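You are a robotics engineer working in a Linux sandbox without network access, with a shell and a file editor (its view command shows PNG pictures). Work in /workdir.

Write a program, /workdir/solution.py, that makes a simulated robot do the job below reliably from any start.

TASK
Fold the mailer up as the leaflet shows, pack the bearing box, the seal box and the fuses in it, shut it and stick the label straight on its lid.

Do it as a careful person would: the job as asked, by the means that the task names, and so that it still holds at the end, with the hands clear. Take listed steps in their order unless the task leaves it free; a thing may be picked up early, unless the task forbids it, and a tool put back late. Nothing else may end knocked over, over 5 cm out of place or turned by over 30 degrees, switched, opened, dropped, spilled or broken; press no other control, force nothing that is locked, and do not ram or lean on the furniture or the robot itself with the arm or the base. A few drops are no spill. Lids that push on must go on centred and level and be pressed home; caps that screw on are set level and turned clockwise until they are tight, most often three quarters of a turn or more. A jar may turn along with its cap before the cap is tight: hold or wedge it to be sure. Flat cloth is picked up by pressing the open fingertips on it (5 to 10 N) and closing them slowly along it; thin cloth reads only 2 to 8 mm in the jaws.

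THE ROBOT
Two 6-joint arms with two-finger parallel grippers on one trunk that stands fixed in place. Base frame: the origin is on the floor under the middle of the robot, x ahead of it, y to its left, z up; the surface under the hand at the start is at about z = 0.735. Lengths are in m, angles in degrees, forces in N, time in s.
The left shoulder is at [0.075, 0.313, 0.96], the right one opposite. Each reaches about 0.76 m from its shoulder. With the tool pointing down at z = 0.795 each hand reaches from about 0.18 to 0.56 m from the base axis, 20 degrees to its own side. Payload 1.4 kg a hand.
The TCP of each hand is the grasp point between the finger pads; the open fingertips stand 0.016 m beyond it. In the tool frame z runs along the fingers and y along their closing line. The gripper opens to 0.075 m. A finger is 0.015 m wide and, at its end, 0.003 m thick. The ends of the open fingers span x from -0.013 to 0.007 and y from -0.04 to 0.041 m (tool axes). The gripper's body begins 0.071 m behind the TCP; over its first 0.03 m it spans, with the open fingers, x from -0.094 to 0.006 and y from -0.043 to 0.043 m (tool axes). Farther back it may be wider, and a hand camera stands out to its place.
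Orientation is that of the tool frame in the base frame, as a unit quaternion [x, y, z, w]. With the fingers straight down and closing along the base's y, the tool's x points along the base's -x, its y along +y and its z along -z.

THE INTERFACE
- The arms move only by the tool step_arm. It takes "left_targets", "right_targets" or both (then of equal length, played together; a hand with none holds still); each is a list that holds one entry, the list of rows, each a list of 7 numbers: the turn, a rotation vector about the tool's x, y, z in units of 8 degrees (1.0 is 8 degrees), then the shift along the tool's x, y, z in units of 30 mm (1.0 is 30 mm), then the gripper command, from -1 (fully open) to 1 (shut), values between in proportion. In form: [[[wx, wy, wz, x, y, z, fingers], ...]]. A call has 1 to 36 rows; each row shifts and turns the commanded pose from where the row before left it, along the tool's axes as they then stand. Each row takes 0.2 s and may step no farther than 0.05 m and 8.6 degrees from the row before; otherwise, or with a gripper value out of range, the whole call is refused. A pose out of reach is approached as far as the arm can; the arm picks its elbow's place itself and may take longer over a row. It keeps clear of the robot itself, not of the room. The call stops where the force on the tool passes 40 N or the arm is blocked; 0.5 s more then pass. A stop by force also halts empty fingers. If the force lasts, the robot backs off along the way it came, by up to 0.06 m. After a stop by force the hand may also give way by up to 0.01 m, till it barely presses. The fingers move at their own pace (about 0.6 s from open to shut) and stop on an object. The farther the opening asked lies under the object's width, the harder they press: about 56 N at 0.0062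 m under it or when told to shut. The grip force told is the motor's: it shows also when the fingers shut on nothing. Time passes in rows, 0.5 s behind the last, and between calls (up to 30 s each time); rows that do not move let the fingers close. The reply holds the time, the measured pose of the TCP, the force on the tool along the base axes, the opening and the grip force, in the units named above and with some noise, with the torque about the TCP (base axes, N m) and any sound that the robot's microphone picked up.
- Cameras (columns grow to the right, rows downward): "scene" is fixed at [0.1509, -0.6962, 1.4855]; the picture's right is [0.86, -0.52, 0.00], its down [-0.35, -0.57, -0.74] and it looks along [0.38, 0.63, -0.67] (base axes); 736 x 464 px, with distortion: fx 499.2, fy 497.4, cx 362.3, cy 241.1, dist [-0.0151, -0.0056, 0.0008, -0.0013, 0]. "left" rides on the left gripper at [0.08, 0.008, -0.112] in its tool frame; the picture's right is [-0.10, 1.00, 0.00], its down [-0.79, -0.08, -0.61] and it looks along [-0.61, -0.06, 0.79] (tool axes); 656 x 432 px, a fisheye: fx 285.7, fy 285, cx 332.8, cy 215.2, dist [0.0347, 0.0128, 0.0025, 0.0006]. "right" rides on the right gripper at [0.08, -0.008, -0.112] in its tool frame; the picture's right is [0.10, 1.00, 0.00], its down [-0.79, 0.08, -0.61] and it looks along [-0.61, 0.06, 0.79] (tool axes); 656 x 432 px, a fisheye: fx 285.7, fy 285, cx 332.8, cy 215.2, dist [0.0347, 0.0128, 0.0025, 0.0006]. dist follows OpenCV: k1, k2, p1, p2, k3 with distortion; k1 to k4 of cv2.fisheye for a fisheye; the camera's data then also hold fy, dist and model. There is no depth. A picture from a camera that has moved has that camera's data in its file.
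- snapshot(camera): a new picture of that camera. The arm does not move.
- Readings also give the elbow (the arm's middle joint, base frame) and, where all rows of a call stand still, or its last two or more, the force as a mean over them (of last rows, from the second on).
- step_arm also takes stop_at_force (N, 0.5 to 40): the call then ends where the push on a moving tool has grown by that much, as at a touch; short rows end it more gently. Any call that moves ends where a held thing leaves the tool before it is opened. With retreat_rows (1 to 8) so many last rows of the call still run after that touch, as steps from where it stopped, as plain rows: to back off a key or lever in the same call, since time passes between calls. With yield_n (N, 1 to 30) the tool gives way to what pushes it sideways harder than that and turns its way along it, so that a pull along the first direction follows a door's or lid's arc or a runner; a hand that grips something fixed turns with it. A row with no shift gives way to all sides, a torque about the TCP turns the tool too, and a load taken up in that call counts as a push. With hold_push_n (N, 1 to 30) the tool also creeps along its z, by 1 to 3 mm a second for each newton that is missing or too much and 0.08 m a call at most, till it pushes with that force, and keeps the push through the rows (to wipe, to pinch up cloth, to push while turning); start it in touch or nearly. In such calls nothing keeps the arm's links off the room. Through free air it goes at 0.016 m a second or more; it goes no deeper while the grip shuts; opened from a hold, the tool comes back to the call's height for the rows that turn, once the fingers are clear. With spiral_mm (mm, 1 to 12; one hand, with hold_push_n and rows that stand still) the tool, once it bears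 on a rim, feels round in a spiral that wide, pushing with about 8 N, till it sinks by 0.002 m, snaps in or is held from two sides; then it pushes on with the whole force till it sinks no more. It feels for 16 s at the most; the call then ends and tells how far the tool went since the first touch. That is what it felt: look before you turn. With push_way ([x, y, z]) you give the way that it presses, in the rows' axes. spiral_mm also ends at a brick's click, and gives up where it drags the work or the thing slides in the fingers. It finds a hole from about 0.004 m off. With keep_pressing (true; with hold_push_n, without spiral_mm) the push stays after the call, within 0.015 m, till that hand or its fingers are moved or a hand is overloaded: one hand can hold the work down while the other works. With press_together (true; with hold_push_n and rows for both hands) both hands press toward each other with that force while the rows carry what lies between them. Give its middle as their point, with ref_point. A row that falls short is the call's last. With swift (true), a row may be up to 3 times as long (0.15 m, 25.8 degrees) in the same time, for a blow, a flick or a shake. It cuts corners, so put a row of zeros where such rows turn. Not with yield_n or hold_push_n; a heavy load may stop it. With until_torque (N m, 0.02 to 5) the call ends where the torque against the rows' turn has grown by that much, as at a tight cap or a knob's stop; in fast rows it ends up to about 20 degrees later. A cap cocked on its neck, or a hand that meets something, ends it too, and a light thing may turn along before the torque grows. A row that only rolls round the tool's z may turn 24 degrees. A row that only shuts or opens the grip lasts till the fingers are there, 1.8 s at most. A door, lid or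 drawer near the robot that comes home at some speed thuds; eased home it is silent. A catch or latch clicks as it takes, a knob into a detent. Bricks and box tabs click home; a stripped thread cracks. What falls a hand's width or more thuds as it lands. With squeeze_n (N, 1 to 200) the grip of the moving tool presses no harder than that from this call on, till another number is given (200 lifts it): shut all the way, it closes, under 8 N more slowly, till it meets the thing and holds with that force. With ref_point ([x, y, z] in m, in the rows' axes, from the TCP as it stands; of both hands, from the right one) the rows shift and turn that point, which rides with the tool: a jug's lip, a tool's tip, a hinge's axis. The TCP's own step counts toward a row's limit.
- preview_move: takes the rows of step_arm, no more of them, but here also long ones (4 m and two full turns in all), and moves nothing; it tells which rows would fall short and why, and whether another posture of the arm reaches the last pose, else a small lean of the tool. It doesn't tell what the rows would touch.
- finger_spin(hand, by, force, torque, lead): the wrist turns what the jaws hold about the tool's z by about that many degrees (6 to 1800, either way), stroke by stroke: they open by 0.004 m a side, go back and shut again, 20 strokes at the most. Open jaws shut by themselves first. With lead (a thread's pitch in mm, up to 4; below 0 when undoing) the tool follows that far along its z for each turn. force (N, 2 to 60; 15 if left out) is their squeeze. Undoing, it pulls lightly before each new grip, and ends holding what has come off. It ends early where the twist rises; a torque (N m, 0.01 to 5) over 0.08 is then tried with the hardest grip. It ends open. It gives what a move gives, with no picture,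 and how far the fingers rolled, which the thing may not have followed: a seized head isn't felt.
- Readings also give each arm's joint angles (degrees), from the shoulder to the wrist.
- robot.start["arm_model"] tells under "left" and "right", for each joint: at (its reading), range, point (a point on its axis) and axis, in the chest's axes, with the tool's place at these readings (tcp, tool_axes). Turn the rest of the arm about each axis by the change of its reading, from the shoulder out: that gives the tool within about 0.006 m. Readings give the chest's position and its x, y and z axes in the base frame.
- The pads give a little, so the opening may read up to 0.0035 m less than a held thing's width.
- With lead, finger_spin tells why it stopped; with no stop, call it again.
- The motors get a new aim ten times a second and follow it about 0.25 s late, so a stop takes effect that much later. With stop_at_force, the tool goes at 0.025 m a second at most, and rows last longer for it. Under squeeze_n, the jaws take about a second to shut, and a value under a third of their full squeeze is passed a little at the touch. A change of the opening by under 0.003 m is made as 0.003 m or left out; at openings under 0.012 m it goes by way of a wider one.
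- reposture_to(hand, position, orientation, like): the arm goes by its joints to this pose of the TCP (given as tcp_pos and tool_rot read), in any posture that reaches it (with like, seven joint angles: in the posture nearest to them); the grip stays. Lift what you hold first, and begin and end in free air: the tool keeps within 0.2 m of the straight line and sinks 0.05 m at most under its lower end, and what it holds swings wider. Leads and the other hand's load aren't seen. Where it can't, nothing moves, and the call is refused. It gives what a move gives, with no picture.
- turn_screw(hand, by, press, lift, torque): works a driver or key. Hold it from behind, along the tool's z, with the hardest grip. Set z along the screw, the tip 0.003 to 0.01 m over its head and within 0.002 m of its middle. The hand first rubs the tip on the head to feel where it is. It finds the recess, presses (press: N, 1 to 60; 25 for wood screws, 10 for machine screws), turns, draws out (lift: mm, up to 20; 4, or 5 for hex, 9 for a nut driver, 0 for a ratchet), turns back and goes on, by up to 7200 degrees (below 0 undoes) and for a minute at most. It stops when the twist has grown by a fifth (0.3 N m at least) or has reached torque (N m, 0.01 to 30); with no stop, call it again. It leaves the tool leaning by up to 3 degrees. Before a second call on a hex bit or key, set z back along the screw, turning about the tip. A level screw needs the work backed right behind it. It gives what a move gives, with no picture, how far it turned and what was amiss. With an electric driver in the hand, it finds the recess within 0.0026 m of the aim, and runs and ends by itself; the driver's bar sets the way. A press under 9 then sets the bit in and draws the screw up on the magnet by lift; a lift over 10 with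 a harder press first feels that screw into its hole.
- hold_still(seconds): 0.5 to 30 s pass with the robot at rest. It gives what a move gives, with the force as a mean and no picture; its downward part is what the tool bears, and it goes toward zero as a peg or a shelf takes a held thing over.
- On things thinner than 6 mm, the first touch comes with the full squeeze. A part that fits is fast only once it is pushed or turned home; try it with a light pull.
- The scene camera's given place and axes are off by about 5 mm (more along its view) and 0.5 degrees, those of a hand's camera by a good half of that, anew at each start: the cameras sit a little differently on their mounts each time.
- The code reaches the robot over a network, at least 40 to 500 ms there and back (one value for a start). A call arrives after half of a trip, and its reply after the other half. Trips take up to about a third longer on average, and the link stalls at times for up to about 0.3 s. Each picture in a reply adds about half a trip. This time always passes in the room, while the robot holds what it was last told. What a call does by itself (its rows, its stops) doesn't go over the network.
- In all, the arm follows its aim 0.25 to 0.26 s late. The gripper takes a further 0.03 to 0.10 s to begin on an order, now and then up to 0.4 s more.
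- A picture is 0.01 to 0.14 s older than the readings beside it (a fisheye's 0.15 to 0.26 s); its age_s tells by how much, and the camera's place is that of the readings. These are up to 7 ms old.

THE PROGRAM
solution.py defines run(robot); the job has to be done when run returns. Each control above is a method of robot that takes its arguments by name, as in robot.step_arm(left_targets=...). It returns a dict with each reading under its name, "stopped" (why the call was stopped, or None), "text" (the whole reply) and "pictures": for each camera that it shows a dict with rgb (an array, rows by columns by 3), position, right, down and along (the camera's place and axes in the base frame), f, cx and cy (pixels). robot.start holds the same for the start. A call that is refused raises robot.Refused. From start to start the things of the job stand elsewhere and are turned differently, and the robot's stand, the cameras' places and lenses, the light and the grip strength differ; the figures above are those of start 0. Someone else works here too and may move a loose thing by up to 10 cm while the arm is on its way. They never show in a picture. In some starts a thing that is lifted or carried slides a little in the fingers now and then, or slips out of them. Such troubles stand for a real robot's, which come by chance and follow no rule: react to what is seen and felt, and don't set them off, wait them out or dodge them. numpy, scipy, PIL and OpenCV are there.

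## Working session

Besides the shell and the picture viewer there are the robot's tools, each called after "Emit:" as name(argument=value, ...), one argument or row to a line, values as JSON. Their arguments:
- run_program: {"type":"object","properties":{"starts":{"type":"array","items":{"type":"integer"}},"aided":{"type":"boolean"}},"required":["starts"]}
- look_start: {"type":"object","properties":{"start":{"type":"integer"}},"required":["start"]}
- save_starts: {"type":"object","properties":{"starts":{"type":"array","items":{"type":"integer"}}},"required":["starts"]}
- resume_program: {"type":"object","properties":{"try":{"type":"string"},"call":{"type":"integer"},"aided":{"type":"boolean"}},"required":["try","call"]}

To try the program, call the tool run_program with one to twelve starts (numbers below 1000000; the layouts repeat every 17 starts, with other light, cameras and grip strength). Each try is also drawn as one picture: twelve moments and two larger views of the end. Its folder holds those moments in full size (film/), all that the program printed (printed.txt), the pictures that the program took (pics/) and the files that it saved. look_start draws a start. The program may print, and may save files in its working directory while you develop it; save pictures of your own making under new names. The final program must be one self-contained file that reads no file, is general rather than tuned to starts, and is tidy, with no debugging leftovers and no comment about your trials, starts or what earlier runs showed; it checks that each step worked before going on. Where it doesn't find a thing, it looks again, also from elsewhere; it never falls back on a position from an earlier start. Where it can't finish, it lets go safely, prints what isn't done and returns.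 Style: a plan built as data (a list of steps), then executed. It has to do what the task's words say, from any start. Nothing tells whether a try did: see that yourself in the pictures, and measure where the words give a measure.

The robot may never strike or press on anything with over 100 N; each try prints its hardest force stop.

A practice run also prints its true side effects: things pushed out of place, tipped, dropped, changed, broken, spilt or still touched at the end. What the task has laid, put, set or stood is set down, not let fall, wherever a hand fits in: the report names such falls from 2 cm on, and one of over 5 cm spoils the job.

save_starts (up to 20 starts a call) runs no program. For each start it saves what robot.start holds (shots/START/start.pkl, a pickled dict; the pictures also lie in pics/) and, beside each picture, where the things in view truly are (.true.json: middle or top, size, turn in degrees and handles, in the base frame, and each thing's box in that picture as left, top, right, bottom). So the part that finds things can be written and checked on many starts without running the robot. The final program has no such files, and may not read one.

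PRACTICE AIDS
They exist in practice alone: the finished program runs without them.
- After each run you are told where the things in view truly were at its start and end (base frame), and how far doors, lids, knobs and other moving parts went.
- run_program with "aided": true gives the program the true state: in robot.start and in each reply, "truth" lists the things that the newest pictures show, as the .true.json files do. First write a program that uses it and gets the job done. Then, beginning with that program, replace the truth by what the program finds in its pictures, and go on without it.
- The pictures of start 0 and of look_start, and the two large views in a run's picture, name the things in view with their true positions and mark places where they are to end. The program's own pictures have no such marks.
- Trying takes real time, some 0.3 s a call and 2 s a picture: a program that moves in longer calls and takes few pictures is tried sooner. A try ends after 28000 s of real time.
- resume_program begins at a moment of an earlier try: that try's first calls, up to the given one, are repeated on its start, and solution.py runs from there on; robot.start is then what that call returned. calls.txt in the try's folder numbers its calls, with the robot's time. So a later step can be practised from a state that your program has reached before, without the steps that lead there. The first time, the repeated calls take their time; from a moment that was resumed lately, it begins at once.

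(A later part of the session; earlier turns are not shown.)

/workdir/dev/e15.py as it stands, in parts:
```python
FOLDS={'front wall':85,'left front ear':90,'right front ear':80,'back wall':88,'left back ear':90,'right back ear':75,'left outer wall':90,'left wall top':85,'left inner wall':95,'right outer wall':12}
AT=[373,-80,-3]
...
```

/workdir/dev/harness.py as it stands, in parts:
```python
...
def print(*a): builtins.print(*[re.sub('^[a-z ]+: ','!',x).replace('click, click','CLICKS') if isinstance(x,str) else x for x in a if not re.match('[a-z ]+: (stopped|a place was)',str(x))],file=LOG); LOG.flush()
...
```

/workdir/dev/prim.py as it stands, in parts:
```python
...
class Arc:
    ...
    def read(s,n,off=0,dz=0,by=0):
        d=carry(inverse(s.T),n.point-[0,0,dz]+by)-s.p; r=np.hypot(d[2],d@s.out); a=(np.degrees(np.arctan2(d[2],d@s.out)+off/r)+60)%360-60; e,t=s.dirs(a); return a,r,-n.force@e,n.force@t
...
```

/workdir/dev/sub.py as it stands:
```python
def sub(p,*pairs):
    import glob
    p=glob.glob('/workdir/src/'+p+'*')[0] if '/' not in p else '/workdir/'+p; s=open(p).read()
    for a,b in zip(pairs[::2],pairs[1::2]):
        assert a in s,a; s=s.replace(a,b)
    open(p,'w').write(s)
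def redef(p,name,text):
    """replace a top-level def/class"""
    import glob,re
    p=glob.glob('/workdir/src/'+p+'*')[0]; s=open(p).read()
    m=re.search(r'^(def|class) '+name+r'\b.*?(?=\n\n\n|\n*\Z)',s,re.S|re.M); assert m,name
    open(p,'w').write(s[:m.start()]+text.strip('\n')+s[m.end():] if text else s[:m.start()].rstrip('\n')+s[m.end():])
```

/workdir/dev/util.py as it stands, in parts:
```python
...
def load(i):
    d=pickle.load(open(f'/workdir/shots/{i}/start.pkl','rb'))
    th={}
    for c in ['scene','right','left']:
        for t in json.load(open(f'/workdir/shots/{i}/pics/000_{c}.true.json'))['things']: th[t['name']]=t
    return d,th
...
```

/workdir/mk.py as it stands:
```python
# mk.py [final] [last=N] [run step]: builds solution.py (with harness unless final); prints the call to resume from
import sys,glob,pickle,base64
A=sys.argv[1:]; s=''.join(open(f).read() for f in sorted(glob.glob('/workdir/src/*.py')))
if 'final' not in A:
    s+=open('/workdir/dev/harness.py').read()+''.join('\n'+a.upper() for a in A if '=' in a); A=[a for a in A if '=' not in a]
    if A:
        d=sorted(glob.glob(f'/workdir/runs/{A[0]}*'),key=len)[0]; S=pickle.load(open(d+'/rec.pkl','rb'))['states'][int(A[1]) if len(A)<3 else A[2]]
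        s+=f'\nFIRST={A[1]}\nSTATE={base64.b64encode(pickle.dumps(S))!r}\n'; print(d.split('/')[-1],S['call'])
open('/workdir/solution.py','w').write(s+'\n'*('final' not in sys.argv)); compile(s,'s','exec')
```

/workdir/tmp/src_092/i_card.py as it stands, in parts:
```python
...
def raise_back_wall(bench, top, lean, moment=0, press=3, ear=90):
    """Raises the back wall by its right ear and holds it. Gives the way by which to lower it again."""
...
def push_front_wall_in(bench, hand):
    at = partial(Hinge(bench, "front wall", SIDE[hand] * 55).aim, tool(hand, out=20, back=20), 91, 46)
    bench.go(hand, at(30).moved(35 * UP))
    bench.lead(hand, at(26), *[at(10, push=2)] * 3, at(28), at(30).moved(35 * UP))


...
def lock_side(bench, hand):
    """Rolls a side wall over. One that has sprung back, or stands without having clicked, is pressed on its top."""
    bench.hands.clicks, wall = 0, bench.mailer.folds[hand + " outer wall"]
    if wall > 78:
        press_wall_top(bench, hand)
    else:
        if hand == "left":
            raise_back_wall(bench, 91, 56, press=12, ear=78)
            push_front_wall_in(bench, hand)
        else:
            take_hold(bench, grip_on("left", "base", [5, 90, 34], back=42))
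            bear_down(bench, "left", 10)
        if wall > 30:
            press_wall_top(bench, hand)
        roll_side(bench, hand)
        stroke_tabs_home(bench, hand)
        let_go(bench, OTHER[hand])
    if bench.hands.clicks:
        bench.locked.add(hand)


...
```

```bash
cd /workdir; cat lg | head -20; ./lg 091_start205 9 | cut -c1-170 | head -120
```

```text
#!/bin/bash
# lg run [step]: summary of a run's log, or the full log of a step
f=$(ls -d /workdir/runs/$1* | head -1)/log.txt
if [ -z "$2" ]; then echo "== $(basename $(dirname $f))"; grep -v '^    \|^-' $f | tr '\n' ' ' | tr -s ' ' | cut -c1-${W:-3000}; echo; else sed -n "/^-$2\$/,/^#/p" $f | cut -c3-${W:-200}; fi

  [292] l-62,62,82 d-3,-1,-2 F0,1,1 w30.0 go
  [294] l-59,39,38 d-1,-1,-1 F0,1,1 w2.4 close_on_card
  [295] l-19,56,38 d-2,0,-1 F0,0,0 w2.4 pull_mailer M37,17,-0
  [296] l-59,61,81 d-1,1,-1 F0,0,-0 w26.0 let_go
  [297] r-24,-268,173 d1,-3,-2 F0,1,-1 w0.0 go
  [298] l-25,264,174 d0,-1,-1 F0,0,1 w0.0 go
  [302] r64,-90,88 d1,0,-0 F0,0,-2 w40.0 go
  [304] r66,-89,35 d1,1,-2 F0,0,-1 w2.0 close_on_card
  [305] r35,-95,28 d1,-1,-2 F-3,-1,-3 w2.0 raise_back_wall M-1,0,-2 bw=92(39) row=3(17) rbe=76(90)
  [306] l-87,54,81 d-1,-1,-2 F0,0,0 w0.0 go M-1,0,-2 row=3(17)
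  [307] l-85,56,82 d0,1,-1 F-1,1,2 w0.0 push_front_wall_in M1,0,-3 row=2(17)
  [308] l-19,227,44 d-1,-1,-1 F0,1,0 w0.0 go M1,0,-3 row=2(17)
glance[309] row=2(17)
  [310] l-19,220,9 d-1,-2,-1 F-1,1,1 w0.0 roll_side row=2(17)
  [311] l-18,129,86 d0,3,-0 F0,-2,0 w0.0 r38,-92,28 d1,-1,-2 F-2,0,-6 w2.0 roll_side low=67(16) row=1(17)
  [312] l-18,108,73 d0,28,-7 F3,-10,-8 w19.2 r43,-115,28 d6,-24,-2 F-5,3,-4 w2.4 roll_side M2,-24,2 liw=14(-0) lwt=14(0) low=57(16) row=1(17)
  [313] l-17,91,59 d1,17,-13 F0,-5,-2 w43.6 r44,-119,28 d7,-28,-2 F-6,3,-3 w2.4 roll_side M1,-30,3 low=68(16) row=2(17)
  [314] l-18,91,55 d0,11,-12 F0,-4,-1 w21.6 r43,-114,28 d6,-23,-2 F-5,3,-5 w2.0 roll_side M-2,-25,4 low=71(16) row=3(17)
  [315] l-38,108,16 d-20,30,-44 F0,0,-1 w24.4 r40,-102,28 d3,-11,-2 F-3,2,-5 w2.0 roll_side M-8,-17,6 low=70(16) row=6(17)
  [317] l-30,83,37 d-12,15,-11 F1,-2,-1 w30.0 r40,-100,28 d3,-9,-2 F-3,1,-5 w2.0 roll_side M-10,-15,7 low=89(16) row=6(17)
  [318] l-26,95,10 d-8,25,-8 F2,-3,-5 w26.0 r40,-100,28 d3,-9,-2 F-3,1,-4 w2.0 roll_side M-10,-15,7 lwt=10(0) low=90(16) row=6(17)
  [319] l-26,103,10 d-8,13,-8 F1,-1,-1 w14.0 stroke_tabs_home M-10,-16,7 liw=9(99) lwt=11(81) row=6(17)
  [320] l-22,104,11 d-4,14,-5 F5,1,-21 w0.0 stroke_tabs_home M-11,-16,7 liw=6(99) lwt=11(81) row=6(17)
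  [321] l-24,103,12 d-6,13,-6 F0,-1,1 w13.6 stroke_tabs_home M-10,-16,8 liw=6(99) lwt=9(81) row=7(17) rbe=85(78)
  [322] l-25,106,12 d-7,16,-4 F1,-2,-4 w27.2 stroke_tabs_home M-10,-19,8 liw=5(99) lwt=12(81) row=7(17) rbe=86(78)
  [323] l-23,101,13 d-5,11,-5 F0,-1,-1 w14.0 stroke_tabs_home M-8,-22,8 liw=5(99) lwt=5(81) row=7(17) rbe=87(78)
  [324] l-19,98,11 d-1,8,-5 F4,2,-18 w0.0 stroke_tabs_home M-8,-21,8 liw=7(99) lwt=9(81) row=7(17) rbe=86(78)
  [325] l-21,98,14 d-3,8,-4 F0,-1,1 w14.0 stroke_tabs_home M-8,-21,8 liw=6(99) lwt=7(81) row=7(17) rbe=86(78)
  [326] l-23,103,12 d-5,13,-4 F1,-1,-3 w28.0 stroke_tabs_home M-9,-23,8 liw=5(99) lwt=11(81) row=7(17) rbe=87(78)
  [327] l-22,107,11 d-4,17,-7 F0,-1,-0 w14.0 stroke_tabs_home M-8,-24,8 liw=6(99) lwt=5(81) row=7(17) rbe=87(78)
  [328] l-15,102,12 d3,12,-4 F3,1,-18 w0.0 stroke_tabs_home M-6,-25,7 liw=4(99) lwt=6(81) row=7(17) rbe=87(78)
  [329] l-20,94,17 d-2,4,-1 F0,-1,-0 w13.6 stroke_tabs_home M-6,-25,7 liw=5(99) lwt=5(81) row=7(17) rbe=87(78)
  [330] l-21,102,12 d-3,12,-4 F1,-1,-2 w28.0 stroke_tabs_home M-7,-25,7 liw=5(99) lwt=8(81) row=7(17) rbe=87(78)
  [331] l-32,98,96 d0,7,-3 F-1,-1,2 w75.2 stroke_tabs_home M-13,-30,12 liw=3(99) lwt=5(81) row=7(17) rbe=92(78)
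  [332] r10,-99,64 d1,-1,-0 F-2,-1,2 w25.6 let_go M1,-101,17 t6 liw=2(99) lwt=2(81) bw=48(90) low=55(90) row=8(17)
  [333] l-39,263,173 d-1,0,-2 F0,0,1 w0.0 go M0,-102,17 lwt=2(81) bw=48(90) low=51(90) row=8(17)
  [334] r-13,-266,174 d0,-1,-1 F0,0,0 w0.0 go M0,-102,17 liw=1(99) row=8(17)
  [338] l-51,62,85 d1,-1,2 F0,0,-1 w30.0 go
  [340] l-56,40,40 d0,0,1 F0,0,-0 w2.4 close_on_card
  [341] l-17,146,41 d1,-2,2 F0,0,-1 w2.4 pull_mailer M27,92,-13
  [342] l-53,59,83 d2,-1,1 F0,0,0 w26.0 let_go M1,-4,0
  [343] l-24,265,174 d1,0,-1 F0,1,1 w0.0 go M1,-4,0
  [347] r56,-91,90 d3,-1,1 F0,0,-1 w40.0 go
  [349] r61,-93,36 d0,-3,-1 F0,0,2 w2.0 close_on_card
  [350] r33,-98,28 d-1,-4,-2 F-1,0,-5 w2.0 raise_back_wall M-1,-1,-2 bw=92(46) rbe=76(90)
  [351] l-87,53,83 d-2,-2,0 F0,1,1 w0.0 go M-2,-1,-2
  [352] l-86,56,82 d0,1,-1 F-1,1,2 w0.0 push_front_wall_in M0,0,-3
  [353] l-12,129,83 d0,0,-1 F0,0,1 w12.0 go M0,0,-3
glance[354] liw=1(10)
  [355] l-24,81,52 d-12,-9,-13 F0,0,0 w12.0 press_wall_top liw=1(10) lfe=131(90)
  [356] l-23,81,49 d-11,-9,-12 F0,0,0 w12.0 press_wall_top low=23(47) lfe=118(90)
  [357] l-13,132,79 d-1,-2,-1 F0,0,1 w12.0 press_wall_top liw=1(10) low=23(47)
  [359] l-20,164,58 d-2,0,0 F1,-1,-2 w53.6 go liw=1(10) low=23(47)
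glance[360] liw=1(12) low=23(47)
  [361] l-19,129,29 d-1,-2,1 F0,0,0 w53.6 roll_side liw=-0(12) low=20(47)
  [362] l-19,84,57 d-1,-11,7 F0,0,0 w47.6 r38,-93,28 d-1,-2,-2 F0,1,-8 w2.0 roll_side low=23(47) lfe=102(90)
  [363] l-22,72,70 d-4,-8,3 F0,0,-1 w21.6 r38,-93,28 d-1,-2,-2 F1,1,-9 w2.0 roll_side low=23(47)
  [364] l-8,72,57 d10,-6,-3 F0,2,-9 w26.4 r38,-93,27 d-1,-2,-2 F0,1,-7 w2.0 roll_side low=2(47) lfe=77(90)
  [366] l-13,67,50 d5,-1,2 F0,0,-2 w30.0 r38,-93,27 d-1,-3,-2 F0,1,-8 w2.0 roll_side low=14(47) lfe=68(90)
  [367] l0,65,28 d18,-5,10 F-1,0,-5 w26.8 r38,-94,27 d-1,-3,-2 F0,0,-7 w2.0 roll_side low=3(47) lfe=66(90)
  [368] l-15,89,17 d3,-1,-1 F0,1,-1 w14.0 stroke_tabs_home lwt=2(81) low=10(90) lfe=41(90)
  [369] l-25,105,6 d-7,15,-10 F4,2,-19 w0.0 stroke_tabs_home liw=4(99) lwt=6(81) low=0(90) lfe=22(90)
  [370] l-18,91,17 d0,1,-1 F-1,0,1 w14.4 stroke_tabs_home lwt=2(81) low=12(90) lfe=42(90)
  [371] l-19,93,11 d-1,3,-5 F-1,1,1 w28.0 stroke_tabs_home lwt=2(81) low=10(90) lfe=30(90)
  [372] l-21,95,11 d-3,5,-7 F-1,1,1 w14.0 stroke_tabs_home liw=1(99) lwt=2(81) low=10(90) lfe=31(90)
  [373] l-26,105,6 d-8,15,-10 F4,2,-19 w0.0 stroke_tabs_home liw=4(99) lwt=6(81) low=0(90) lfe=21(90)
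  [374] l-20,93,15 d-2,3,-3 F0,0,1 w14.0 stroke_tabs_home lwt=2(81) low=12(90) lfe=38(90)
  [375] l-19,93,10 d-1,3,-6 F-1,1,1 w28.0 stroke_tabs_home lwt=2(81) low=9(90) lfe=29(90)
  [376] l-21,96,11 d-3,6,-7 F-1,0,1 w14.0 stroke_tabs_home liw=1(99) lwt=2(81) low=10(90) lfe=30(90)
  [377] l-27,104,6 d-9,14,-10 F5,2,-20 w0.0 stroke_tabs_home liw=4(99) lwt=6(81) low=0(90) lfe=20(90)
  [378] l-19,94,17 d-1,4,-1 F0,-1,-0 w13.6 stroke_tabs_home liw=1(99) lwt=2(81) low=11(90) lfe=40(90)
  [379] l-19,95,11 d-1,5,-5 F0,0,-1 w27.6 stroke_tabs_home liw=1(99) lwt=2(81) low=10(90) lfe=31(90)
  [380] l-32,92,97 d-1,1,-1 F-1,0,3 w75.2 stroke_tabs_home lfe=46(90)
  [381] r11,-100,64 d0,-2,0 F0,0,-1 w26.4 let_go M-5,3,1 lwt=2(81) fw=77(94) low=12(90) lfe=46(90)
  [382] l-36,265,174 d0,1,-1 F0,0,1 w0.0 go M-5,3,1 liw=1(99) bw=48(90) fw=77(94)
  [383] r-15,-266,176 d-1,-1,1 F0,0,0 w0.0 go M-5,3,1 liw=1(99) lwt=2(81) low=12(90) lfe=46(90)
insp[386] lfe=46(99)
  [387] r52,-90,88 d1,0,-0 F0,0,-0 w40.0 go
  [389] r60,-92,35 d1,-2,-2 F0,0,2 w2.0 close_on_card
  [390] r31,-97,28 d-2,-3,-2 F1,0,-9 w2.0 raise_back_wall M-3,-1,-2 bw=92(47) rbe=76(90)
  [391] l-86,54,83 d0,-1,0 F0,1,1 w0.0 go M-3,-1,-2 lfe=46(100)
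  [392] l-86,56,83 d-1,1,-0 F0,1,2 w0.0 push_front_wall_in M-2,-2,-2 fw=88(78) lfe=45(100)
  [393] l-19,229,46 d-1,1,1 F0,-1,-1 w0.0 go M-2,-1,-2 fw=88(78)
  [395] l-21,222,9 d-3,0,-1 F0,0,-1 w0.0 roll_side
  [396] l-18,122,90 d0,-4,4 F0,0,-0 w0.0 r38,-95,27 d-1,-5,-2 F2,1,-11 w2.0 roll_side low=70(8) lfe=82(100)
  [397] l-24,74,84 d-6,-6,4 F2,-3,-4 w20.0 r38,-95,28 d-1,-5,-2 F1,2,-10 w2.0 roll_side M-4,-4,3 liw=15(1) lwt=29(-0) low=90(8) lfe=93(100)
  [398] l-24,67,77 d-6,-7,5 F1,-1,-3 w43.6 r38,-95,28 d-1,-5,-2 F2,1,-10 w2.0 roll_side M-5,-4,4 liw=15(1) lwt=46(-0) low=90(8)
  [399] l-22,73,75 d-4,-7,8 F1,-2,-3 w22.4 r38,-95,28 d-1,-5,-2 F1,2,-11 w2.0 roll_side M-5,-5,4 liw=9(1) lwt=46(-0) low=90(8) lbe=92(84)
  [400] l-20,70,65 d-2,-8,5 F4,-3,-16 w26.4 r38,-95,27 d-1,-5,-2 F0,2,-8 w2.0 roll_side M-5,-5,4 liw=31(1) lwt=66(-0) low=90(8)
  [402] l-16,62,62 d2,-6,14 F2,-2,-7 w29.2 r38,-95,28 d-1,-5,-2 F1,1,-9 w2.0 roll_side M-5,-5,4 liw=40(1) lwt=65(-0) low=90(8)
>[403] STOP r9 (left): the held thing left the tool
  [406] l-7,65,32 d11,-5,14 F2,-1,-8 w25.2 r38,-96,27 d-1,-6,-2 F1,1,-9 w2.0 roll_side M-5,-6,4 liw=103(1) lwt=52(-0) low=89(8) lfe=89(100)
  [407] l-5,84,28 d13,-6,10 F0,0,-5 w14.8 stroke_tabs_home M-5,-4,3 liw=122(99) lwt=48(81)
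  [408] l-13,90,6 d5,0,-10 F2,3,-14 w10.0 stroke_tabs_home M-8,0,4 liw=120(99) lwt=59(81)
  [409] l-16,89,15 d2,-1,-3 F-1,1,3 w14.4 stroke_tabs_home M-9,1,5 liw=118(99) lwt=56(81)
  [410] l-16,89,12 d2,-1,-4 F-1,1,1 w27.6 stroke_tabs_home M-9,1,5 liw=112(99) lwt=55(81)
  [411] l-17,93,12 d1,3,-6 F-1,0,0 w14.4 stroke_tabs_home M-9,5,4 liw=117(99) lwt=57(81)
  [412] l-16,96,8 d2,6,-8 F3,2,-17 w9.2 stroke_tabs_home M-8,6,3 liw=116(99) lwt=63(81)
  [413] l-19,93,14 d-1,3,-4 F-1,0,2 w14.4 stroke_tabs_home M-9,5,3 liw=116(99) lwt=58(81)
  [414] l-17,92,12 d1,2,-4 F-1,1,0 w28.4 stroke_tabs_home M-9,5,3 liw=109(99) lwt=55(81)
  [415] l-19,94,13 d-1,4,-5 F0,0,-1 w14.0 stroke_tabs_home M-9,5,3 liw=117(99) lwt=59(81)
  [416] l-17,96,6 d1,6,-10 F3,2,-16 w9.2 stroke_tabs_home M-7,6,2 liw=114(99) lwt=66(81)
  [417] l-21,92,13 d-3,2,-5 F0,0,1 w14.4 stroke_tabs_home M-9,5,3 liw=115(99) lwt=59(81)
  [418] l-19,90,12 d-1,0,-4 F0,1,-1 w28.0 stroke_tabs_home M-9,5,3 liw=109(99) lwt=55(81)
  [419] l-32,92,98 d0,1,-0 F0,0,1 w74.8 stroke_tabs_home M-9,5,3 liw=72(99) lwt=36(81) low=51(90) lfe=80(90)
  [420] r10,-96,64 d-1,2,-1 F2,1,-3 w26.4 let_go M-12,6,2 liw=72(99) lwt=36(81) low=51(90) lfe=80(90)
  [421] l-49,262,175 d0,0,-0 F0,0,-0 w0.0 go M-12,6,2 lwt=36(81) bw=48(90)
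  [422] r-2,-267,173 d-1,-1,-2 F0,0,0 w0.0 go M-12,6,2 liw=72(99) lwt=36(81) low=51(90) lfe=80(90)
  [426] r51,-90,90 d0,0,1 F0,0,1 w40.0 go
  [428] r58,-90,37 d-2,0,-1 F0,0,1 w2.0 close_on_card
  [429] r31,-96,27 d-3,-1,-3 F2,0,-10 w2.0 raise_back_wall M-2,0,-2 bw=92(47) rbe=76(90)
  [430] l-86,55,83 d0,0,0 F0,-1,-1 w0.0 go M-2,0,-2
  [431] l-85,56,83 d0,1,-0 F-1,1,1 w0.0 push_front_wall_in M1,1,-4 fw=92(83) lfe=88(81)
  [432] l-11,131,84 d1,1,1 F0,0,-0 w12.0 go M1,1,-4 lfe=88(81)
glance[433] lfe=88(80)
  [434] l-16,92,68 d-4,1,3 F1,-3,-8 w12.0 press_wall_top lwt=54(35) low=85(48) lfe=89(80)
  [435] l-15,91,65 d-3,1,4 F1,-2,-7 w12.0 press_wall_top liw=40(71) lwt=80(35) low=84(48) lfe=89(80)
  [436] l-11,135,79 d1,1,-1 F0,0,0 w12.0 press_wall_top liw=64(71) lwt=45(35) lfe=88(80)
  [437] l-17,164,59 d1,1,1 F0,-1,-1 w54.0 go liw=64(71) lwt=45(35) lfe=87(80)
```

```bash
cd /workdir; cat dev/track.py; cat dev/roll.py
```

```text
import pickle,sys,glob
R=pickle.load(open(sorted(glob.glob(f'/workdir/runs/{sys.argv[1]}*'),key=len)[0]+'/rec.pkl','rb')); last=None
for c,T in R['calls']:
    for t in T:
        if t['name']==sys.argv[2] and int(sys.argv[3])<=c<=int(sys.argv[4]):
            s=([round(1000*x) for x in t['centre']],t['yaw'],t['tilt'])
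            if s!=last: print(c,*s,end=' | ')
            last=s
print()
import pickle,glob,re,sys
for d in sorted(sum((glob.glob('/workdir/runs/'+p+'*') for p in sys.argv[2:]),[])):
    R=pickle.load(open(d+'/rec.pkl','rb')); log='\n'+open(d+'/log.txt').read(); side,step=sys.argv[1],{'left':9,'right':10}[sys.argv[1]]
    if f'\n-{step}\n' not in log: continue
    part=log.split(f'\n-{step}\n')[1].split(f'\n#{step}')[0]; L=[l for l in part.split('\n') if ' roll_side' in l][:7]; calls=[int(re.search(r'\[(\d+)',l)[1]) for l in L]
    th={}; o=[]
    for c,T in R['calls']:
        for t in T:
            if 'now' in t: th[t['name'][7:]]=t['now']
            if t['name']=='mailer': th['tilt']=t['tilt']
        if c in calls[5:6]: o.append('%3.0f %3.0f'%tuple(th.get(f'{side} {n}',-1) for n in ('wall top','inner wall'))+(' fe%.1f be%.1f fw%.1f bw%.1f t%d'%(th[side+' front ear'],th[side+' back ear'],th['front wall'],th['back wall'],th['tilt'])))
    g=lambda l:re.search(side[0]+r'(-?\d\S*) d\S* (F\S*)',l).group(1,2)
    print(d.split('/')[-1][1:].replace('start','').ljust(5),*o,*g(L[4]),*g(L[5]))
```

```bash
cd /workdir; cat tf; ./tf 091_start205 300 314 lfe lbe fw bw low lwt liw; ls runs/091_start205/pics | awk -F_ '$1>=299 && $1<=340' | tr '\n' ' '; python dev/roll.py left 091 090 085; ./lg 091_start206 9 | grep -v " go\| stroke_tabs" | cut -c1-150
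```

```text
#!/usr/bin/env python3
# tf run first last names...: true folds (short names) or m (mailer pose) by call
import sys,glob,pickle
R=pickle.load(open(sorted(glob.glob(f'/workdir/runs/{sys.argv[1]}*/rec.pkl'))[0],'rb')); last=None
for c,T in R['calls']:
    if int(sys.argv[2])<=c<=int(sys.argv[3]):
        d={''.join(w[0] for w in t['name'].split()[1:]):'%.0f'%t['now'] for t in T if 'now' in t}
        d.update({t['name'][:2].upper():'%.0f,%.0f,%.0f,y%.0f,t%.0f'%(*[1000*x for x in t['centre']],t['yaw']+90,t['tilt']) for t in T if t['name'] in('mailer','label','fuses','seal box','bearing box')})
        o='/'.join(d.get(n,'-') for n in sys.argv[4:])
        if o!=last and o.strip('-/'): print(f'[{c}]{o}',end=' '); last=o
print()
[300]89/-/-/-/16/1/0 [302]-/-/89/40/-/-/- [304]-/86/89/40/-/-/- [305]-/-/89/92/-/-/0 [306]89/-/89/92/-/-/- [307]89/-/92/92/-/-/- [308]-/-/92/92/-/1/0 [310]-/-/-/92/16/1/0 [311]89/-/-/-/67/4/3 [312]89/-/-/-/57/14/14 [313]89/89/-/-/68/3/2 [314]89/89/-/-/71/-0/-1 
301_right.json 301_right.png 310_scene.json 310_scene.png 311_left.json 311_left.png 312_right.json 312_right.png 314_right.json 314_right.png 320_scene.json 320_scene.png 321_left.json 321_left.png 322_right.json 322_right.png 324_left.json 324_left.png 330_scene.json 330_scene.png 331_left.json 331_left.png 332_right.json 332_right.png 334_left.json 334_left.png 340_scene.json 340_scene.png 85_1   68  70 fe90.3 be89.7 fw91.8 bw91.4 t0 -17,77,72 F1,-3,-4 -14,74,55 F1,1,-9
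85_10  69  49 fe89.8 be89.6 fw92.4 bw92.4 t0 -17,75,74 F1,-3,-4 -13,73,61 F3,-2,-14
85_11 100  20 fe90.1 be90.2 fw88.2 bw91.5 t0 -20,75,70 F1,-2,-2 -18,72,57 F2,0,-10
85_12  69  63 fe90.5 be90.4 fw91.8 bw91.6 t0 -18,76,74 F1,-4,-5 -16,74,57 F2,-1,-12
85_6   69  55 fe90.3 be90.5 fw91.3 bw92.0 t0 -15,78,73 F1,-4,-5 -11,75,59 F2,-1,-12
85_9   93  21 fe90.1 be91.2 fw87.0 bw91.7 t0 -16,76,77 F1,-5,-5 -14,77,60 F3,-3,-15
90_41  69  47 fe89.7 be89.7 fw91.8 bw91.5 t0 -16,76,72 F1,-3,-3 -15,74,61 F3,-2,-14
90_47  68  52 fe89.7 be89.7 fw91.9 bw91.6 t0 -12,76,72 F0,-3,-3 -10,73,60 F3,-2,-14
91_200  99  26 fe89.5 be89.4 fw91.9 bw91.7 t0 -19,74,75 F1,-2,-4 -17,74,57 F1,1,-11
91_201  73  41 fe89.5 be89.5 fw89.1 bw92.0 t0 -17,75,75 F1,-3,-4 -15,73,62 F3,-2,-13
91_202  99  16 fe89.6 be90.0 fw91.3 bw90.8 t0 -20,73,75 F1,-1,-2 -17,73,60 F2,-1,-12
91_203  98  24 fe89.5 be90.1 fw91.7 bw91.0 t0 -15,76,75 F1,-4,-4 -12,76,57 F2,-2,-12
91_204  69  58 fe89.6 be89.6 fw90.3 bw91.7 t0 -15,78,74 F2,-5,-4 -13,75,58 F2,-1,-12
91_205   5   4 fe89.3 be88.8 fw92.2 bw92.0 t0 -18,91,55 F0,-4,-1 -38,108,16 F0,0,-1
91_206  69  65 fe90.1 be89.6 fw86.2 bw91.8 t0 -16,76,76 F1,-4,-3 -14,74,56 F2,-1,-13
91_207 100  32 fe89.8 be89.9 fw89.3 bw91.5 t0 -17,74,71 F0,-2,-3 -15,73,55 F2,0,-11
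91_208  99  20 fe89.4 be89.5 fw89.9 bw90.4 t0 -18,70,75 F1,-1,-3 -14,70,59 F2,0,-12

  [314] l-57,41,41 d4,1,2 F0,-1,-1 w2.7 close_on_card
  [315] l-40,35,40 d2,1,2 F0,-1,-1 w2.7 pull_mailer M27,5,10
  [316] l-63,61,82 d1,1,0 F0,0,-1 w25.5 let_go
  [323] r64,-88,35 d0,2,-2 F0,0,0 w2.0 close_on_card
  [324] r33,-93,29 d-1,2,-1 F-1,0,-5 w2.0 raise_back_wall rbe=78(90) bw=92(39) row=4(18)
  [326] l-86,58,84 d0,3,1 F0,-1,-1 w0.0 push_front_wall_in row=4(18)
glance[328] row=4(18)
  [329] l-16,223,12 d2,1,2 F1,-1,-2 w0.0 roll_side row=4(18)
  [330] l-16,125,90 d2,-1,4 F0,-2,-1 w0.0 r34,-92,29 d-1,2,-1 F1,1,-8 w2.0 roll_side row=2(18) low=68(14)
  [331] l-20,74,87 d-2,-6,7 F2,-4,-5 w20.1 r35,-92,29 d-1,2,-1 F1,1,-8 w2.0 roll_side row=3(18) liw=15(1) lwt=27(0) low=90(14)
  [332] l-18,68,81 d0,-6,9 F1,-2,-4 w44.5 r35,-92,29 d-1,2,-1 F0,0,-6 w2.0 roll_side M-3,-1,2 row=4(18) liw=16(1) lwt=44(0) low=90(14)
  [333] l-16,76,76 d2,-4,9 F1,-4,-3 w22.1 r35,-92,29 d-1,2,-1 F1,1,-7 w2.0 roll_side M-2,-2,2 row=5(18) liw=11(1) lwt=42(0) low=90(14)
  [334] l-14,74,56 d4,-4,-4 F2,-1,-13 w25.5 r35,-92,29 d-1,2,-1 F0,1,-6 w2.0 roll_side M-2,-2,2 row=6(18) liw=65(1) lwt=69(0) low=90(14)
  [336] l-19,68,50 d-1,0,2 F2,-1,-4 w28.6 r34,-91,29 d-2,3,-1 F1,0,-7 w2.0 roll_side M-5,-1,3 row=6(18) liw=62(1) lwt=71(0) low=88(14)
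  [337] l-17,71,14 d1,1,-4 F-1,1,-1 w25.8 r35,-93,29 d-1,2,-1 F1,0,-6 w2.0 roll_side M-5,-1,2 row=6(18) liw=93(1) lwt=72(0) low=89(14)
  [351] r7,-98,65 d-1,2,1 F3,1,-3 w26.5 let_go M-7,5,-0 row=9(18) liw=67(99) lwt=40(81) low=51(90)
insp[356] M-4,-1,-0
  [359] l-54,41,41 d5,1,2 F0,-1,-2 w2.7 close_on_card M5,-1,-1
  [360] l-89,77,42 d5,1,3 F0,-1,-2 w2.4 pull_mailer M-24,47,11
  [361] l-60,62,83 d1,2,0 F0,-1,-1 w25.8 let_go M6,-2,-2
  [369] r61,-88,36 d1,2,-1 F0,0,1 w2.0 close_on_card
  [370] r33,-92,29 d-1,3,-0 F0,0,-5 w2.0 raise_back_wall rbe=78(90) bw=92(46)
  [372] l-85,59,84 d1,4,1 F0,-1,-1 w0.0 push_front_wall_in
  [375] l-11,88,67 d1,-2,2 F0,-3,-6 w11.9 press_wall_top liw=62(71) lwt=55(35) low=88(49)
  [376] l-11,87,66 d1,-3,4 F0,-2,-4 w11.9 press_wall_top liw=54(71) lwt=78(35) low=88(49)
  [377] l-11,132,80 d1,0,-2 F0,0,0 w11.9 press_wall_top liw=63(71) lwt=44(35)
glance[379] liw=63(72) lwt=44(35)
  [380] l-16,130,30 d2,1,0 F1,-1,-1 w53.7 roll_side liw=63(72) lwt=44(35)
  [381] l-19,94,51 d-1,-1,1 F1,-4,-2 w44.9 r34,-93,30 d-1,3,-0 F1,1,-8 w2.0 roll_side liw=63(72) low=88(51)
  [382] l-25,79,66 d-7,-1,-1 F2,-4,-3 w22.4 r34,-94,30 d-1,2,0 F1,1,-8 w2.0 roll_side lwt=45(35) low=87(51)
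  [383] l-22,74,50 d-4,-4,-10 F2,1,-10 w26.2 r34,-94,30 d-1,2,0 F1,1,-7 w2.0 roll_side liw=86(72) lwt=62(35) low=87(51)
  [385] l-20,68,47 d-2,0,-1 F1,0,-2 w28.9 r34,-93,29 d-1,2,-0 F2,1,-7 w2.0 roll_side liw=86(72) lwt=55(35) low=86(51)
  [386] l-14,67,30 d4,-3,12 F3,-1,-9 w27.5 r34,-94,29 d-1,1,-0 F1,0,-7 w2.0 roll_side liw=100(72) lwt=53(35) low=88(51)
  [400] r5,-99,64 d-1,3,-0 F3,1,-3 w26.5 let_go M-4,3,-1 liw=65(99) lwt=42(81) low=51(90)
insp[405] lwt=42(35)
  [408] r60,-89,36 d0,1,-2 F0,0,1 w2.0 close_on_card
  [409] r32,-91,29 d-2,3,-1 F1,0,-6 w2.0 raise_back_wall rbe=78(90) bw=91(47)
  [411] l-86,57,83 d0,2,-0 F0,0,0 w0.0 push_front_wall_in
glance[413] lwt=42(35)
  [414] l-12,85,66 d0,-5,1 F0,-2,-4 w11.9 press_wall_top liw=58(71) lwt=62(35) low=90(50)
  [415] l-11,84,65 d1,-6,4 F1,-2,-5 w11.9 press_wall_top liw=58(71) lwt=75(35) low=90(50)
  [416] l-10,132,81 d2,1,0 F-1,0,1 w11.9 press_wall_top liw=62(71) lwt=47(35)
glance[418] liw=62(73) lwt=47(35)
  [419] l-16,130,31 d2,1,1 F0,-1,-0 w54.4 roll_side liw=62(73) lwt=47(35)
  [420] l-18,93,52 d0,-2,2 F1,-3,-1 w45.6 r34,-93,28 d-3,3,-1 F2,1,-8 w2.0 roll_side liw=62(73) lwt=47(35) low=90(52)
  [421] l-27,75,65 d-9,-5,-2 F2,-2,-1 w21.8 r35,-94,28 d-2,1,-1 F2,1,-8 w2.0 roll_side M-3,-4,2 lwt=49(35) low=90(52)
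  [422] l-23,71,50 d-5,-7,-10 F2,1,-10 w25.5 r35,-95,28 d-2,1,-1 F1,1,-7 w2.0 roll_side M-3,-4,2 lwt=71(35) low=87(52)
  [424] l-19,66,46 d-1,-2,-2 F1,0,-2 w30.9 r34,-93,28 d-2,2,-1 F2,1,-8 w2.0 roll_side liw=84(73) lwt=57(35) low=86(52)
  [425] l-21,73,11 d-3,3,-7 F0,1,-1 w28.2 r35,-94,28 d-2,2,-1 F2,1,-8 w2.0 roll_side liw=103(73) lwt=69(35) low=89(52)
>[431] !CLICKS
  [434] r8,-99,65 d-1,3,1 F2,0,-1 w26.2 let_go M1,4,-1
insp[439] lfe=90(80)
[439] @405,-53,-5 low=90 
```

```bash
cd /workdir; cat > dev/walls.py <<'EOF'
# walls.py RUNS: front/back wall truth through the first try of the left lock
import pickle,glob,re,sys
for d in sorted(sum((glob.glob('/workdir/runs/'+p+'*') for p in sys.argv[1:]),[])):
    try: R=pickle.load(open(d+'/rec.pkl','rb')); log='\n'+open(d+'/log.txt').read()
    except Exception: continue
    if '\n-9\n' not in log: continue
    part=log.split('\n-9\n')[1].split('\n#9')[0]; L=part.split('\n'); num=lambda l:int(re.search(r'\[(\d+)',l)[1])
    rb=[num(l) for l in L if ' raise_back_wall' in l]; rs=[num(l) for l in L if ' roll_side' in l][:8]
    def seq(n,a,b,f='%.1f'):
        v=[t['now'] for c,T in R['calls'] if a<=c<=b for t in T if t['name']=='mailer '+n]; return f%v[-1] if v else '-'
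    bel=[k for k in R['looks'] if k['call']<rb[0]][-1]['mailer'][1]['folds']
    print(d.split('/')[-1][1:].replace('start','').ljust(7),'sw',seq('front wall',0,R['states'][2]['call'],'%.0f') if 2 in R['states'] else '','fw',seq('front wall',0,rb[0]-1),'(%.0f)'%bel['front wall'],*[seq('front wall',a,b) for a,b in ((rb[0]+2,rs[0]),(rs[1],rs[4]),(rs[5],rs[7]))],
      '| bw',seq('back wall',0,rb[0]-2),'(%.0f)'%bel['back wall'],*[seq('back wall',a,b) for a,b in ((rb[0],rb[0]),(rb[0]+1,rs[0]),(rs[1],rs[4]),(rs[5],rs[7]))],'| ears',seq('left front ear',0,rs[0],'%.0f'),seq('left back ear',0,rs[0],'%.0f'),'top',seq('left wall top',0,rs[5],'%.0f'),'tries',len(rb))
EOF
python dev/walls.py 084 085 086 090 091
```

```text
84_10   sw 94 fw 89.5 (89) 92.0 - - | bw 39.3 (37) 91.7 91.8 - - | ears 89 87 top 71 tries 2
84_2    sw 90 fw 86.3 (86) 90.7 - - | bw 39.8 (39) 91.0 91.1 - - | ears 88 84 top 99 tries 1
84_3    sw 94 fw 88.1 (88) 91.6 - - | bw 39.5 (38) 91.1 91.1 - - | ears 89 88 top 99 tries 1
84_4    sw 90 fw 88.6 (87) 90.0 - - | bw 40.2 (39) 91.1 91.2 - - | ears 88 90 top 99 tries 1
85_1    sw 93 fw 89.0 (89) 91.8 - - | bw 39.6 (38) 91.3 91.4 - - | ears 88 87 top 68 tries 1
85_10   sw 94 fw 90.1 (90) 92.4 - - | bw 39.3 (37) 92.3 92.4 - - | ears 89 88 top 69 tries 2
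85_11   sw 88 fw 87.4 (87) 88.2 - - | bw 39.5 (38) 91.4 91.5 - - | ears 88 88 top 100 tries 1
85_12   sw 93 fw 89.5 (89) 91.8 - - | bw 40.5 (39) 91.6 91.6 - - | ears 88 90 top 69 tries 3
85_6    sw 91 fw 89.5 (90) 91.3 - - | bw 39.6 (38) 91.9 92.0 - - | ears 89 90 top 69 tries 2
85_9    sw 86 fw 86.8 (87) 87.0 - - | bw 39.9 (39) 91.7 91.7 - - | ears 88 91 top 93 tries 1
86_19   sw 85 fw 82.4 (83) 85.4 - - | bw 40.2 (39) 91.6 91.6 - - | ears 88 85 top 69 tries 1
86_24   sw 91 fw 89.5 (89) 91.9 - - | bw 40.3 (39) 91.5 91.6 - - | ears 89 85 top 69 tries 2
86_25   sw 88 fw 87.7 (87) 88.8 - - | bw 39.5 (38) 91.5 91.5 - - | ears 89 90 top 99 tries 1
86_30   sw 92 fw 88.3 (88) 91.4 - - | bw 40.9 (40) 91.0 91.0 - - | ears 89 86 top 100 tries 1
86_31   sw 93 fw 90.5 (90) 91.9 - - | bw 40.2 (39) 91.6 91.6 - - | ears 88 88 top 75 tries 1
86_32   sw 93 fw 89.1 (89) 91.5 - - | bw 39.3 (38) 91.2 91.3 - - | ears 89 89 top 99 tries 1
90_41   sw 93 fw 89.1 (88) 91.8 - - | bw 39.4 (38) 91.4 91.5 - - | ears 88 87 top 69 tries 2
90_47   sw 93 fw 89.5 (89) 91.9 - - | bw 40.8 (40) 91.6 91.6 - - | ears 89 87 top 68 tries 1
91_200  sw 94 fw 88.6 (88) 91.9 - - | bw 40.7 (40) 91.7 91.7 - - | ears 88 84 top 99 tries 1
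91_201  sw 89 fw 88.4 (87) 89.1 - - | bw 40.0 (40) 92.0 92.0 - - | ears 89 86 top 73 tries 1
91_202  sw 92 fw 89.0 (88) 91.3 - - | bw 39.7 (39) 90.8 90.8 - - | ears 90 90 top 99 tries 1
91_203  sw 94 fw 90.6 (90) 91.7 - - | bw 39.5 (39) 90.9 91.0 - - | ears 89 89 top 98 tries 1
91_204  sw 90 fw 88.9 (88) 90.3 - - | bw 40.4 (39) 91.7 91.7 - - | ears 88 87 top 69 tries 2
91_205  sw 92 fw 88.7 (89) 92.2 - - | bw 39.8 (39) 91.9 92.0 - - | ears 89 86 top 5 tries 5
91_206  sw 86 fw 82.7 (83) 86.2 - - | bw 40.0 (39) 91.8 91.8 - - | ears 88 88 top 69 tries 3
91_207  sw 89 fw 88.7 (88) 89.3 - - | bw 39.1 (38) 91.5 91.5 - - | ears 88 89 top 100 tries 1
91_208  sw 89 fw 89.2 (88) 89.9 - - | bw 39.6 (39) 90.3 90.4 - - | ears 88 88 top 99 tries 1
```

```bash
cd /workdir
python - <<'EOF'
import sys; sys.path.insert(0,'dev')
from sub import *
sub('i_','''            raise_back_wall(bench, 91, 56, press=12, ear=78)
            push_front_wall_in(bench, hand)
''','''            raise_back_wall(bench, 88.5, 54, press=12, ear=78)
            if bench.mailer.folds["front wall"] < 86.5:
                push_front_wall_in(bench, hand)
''')
EOF
python mk.py 091_start205 9 last=9
```

```text
091_start205 291
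```

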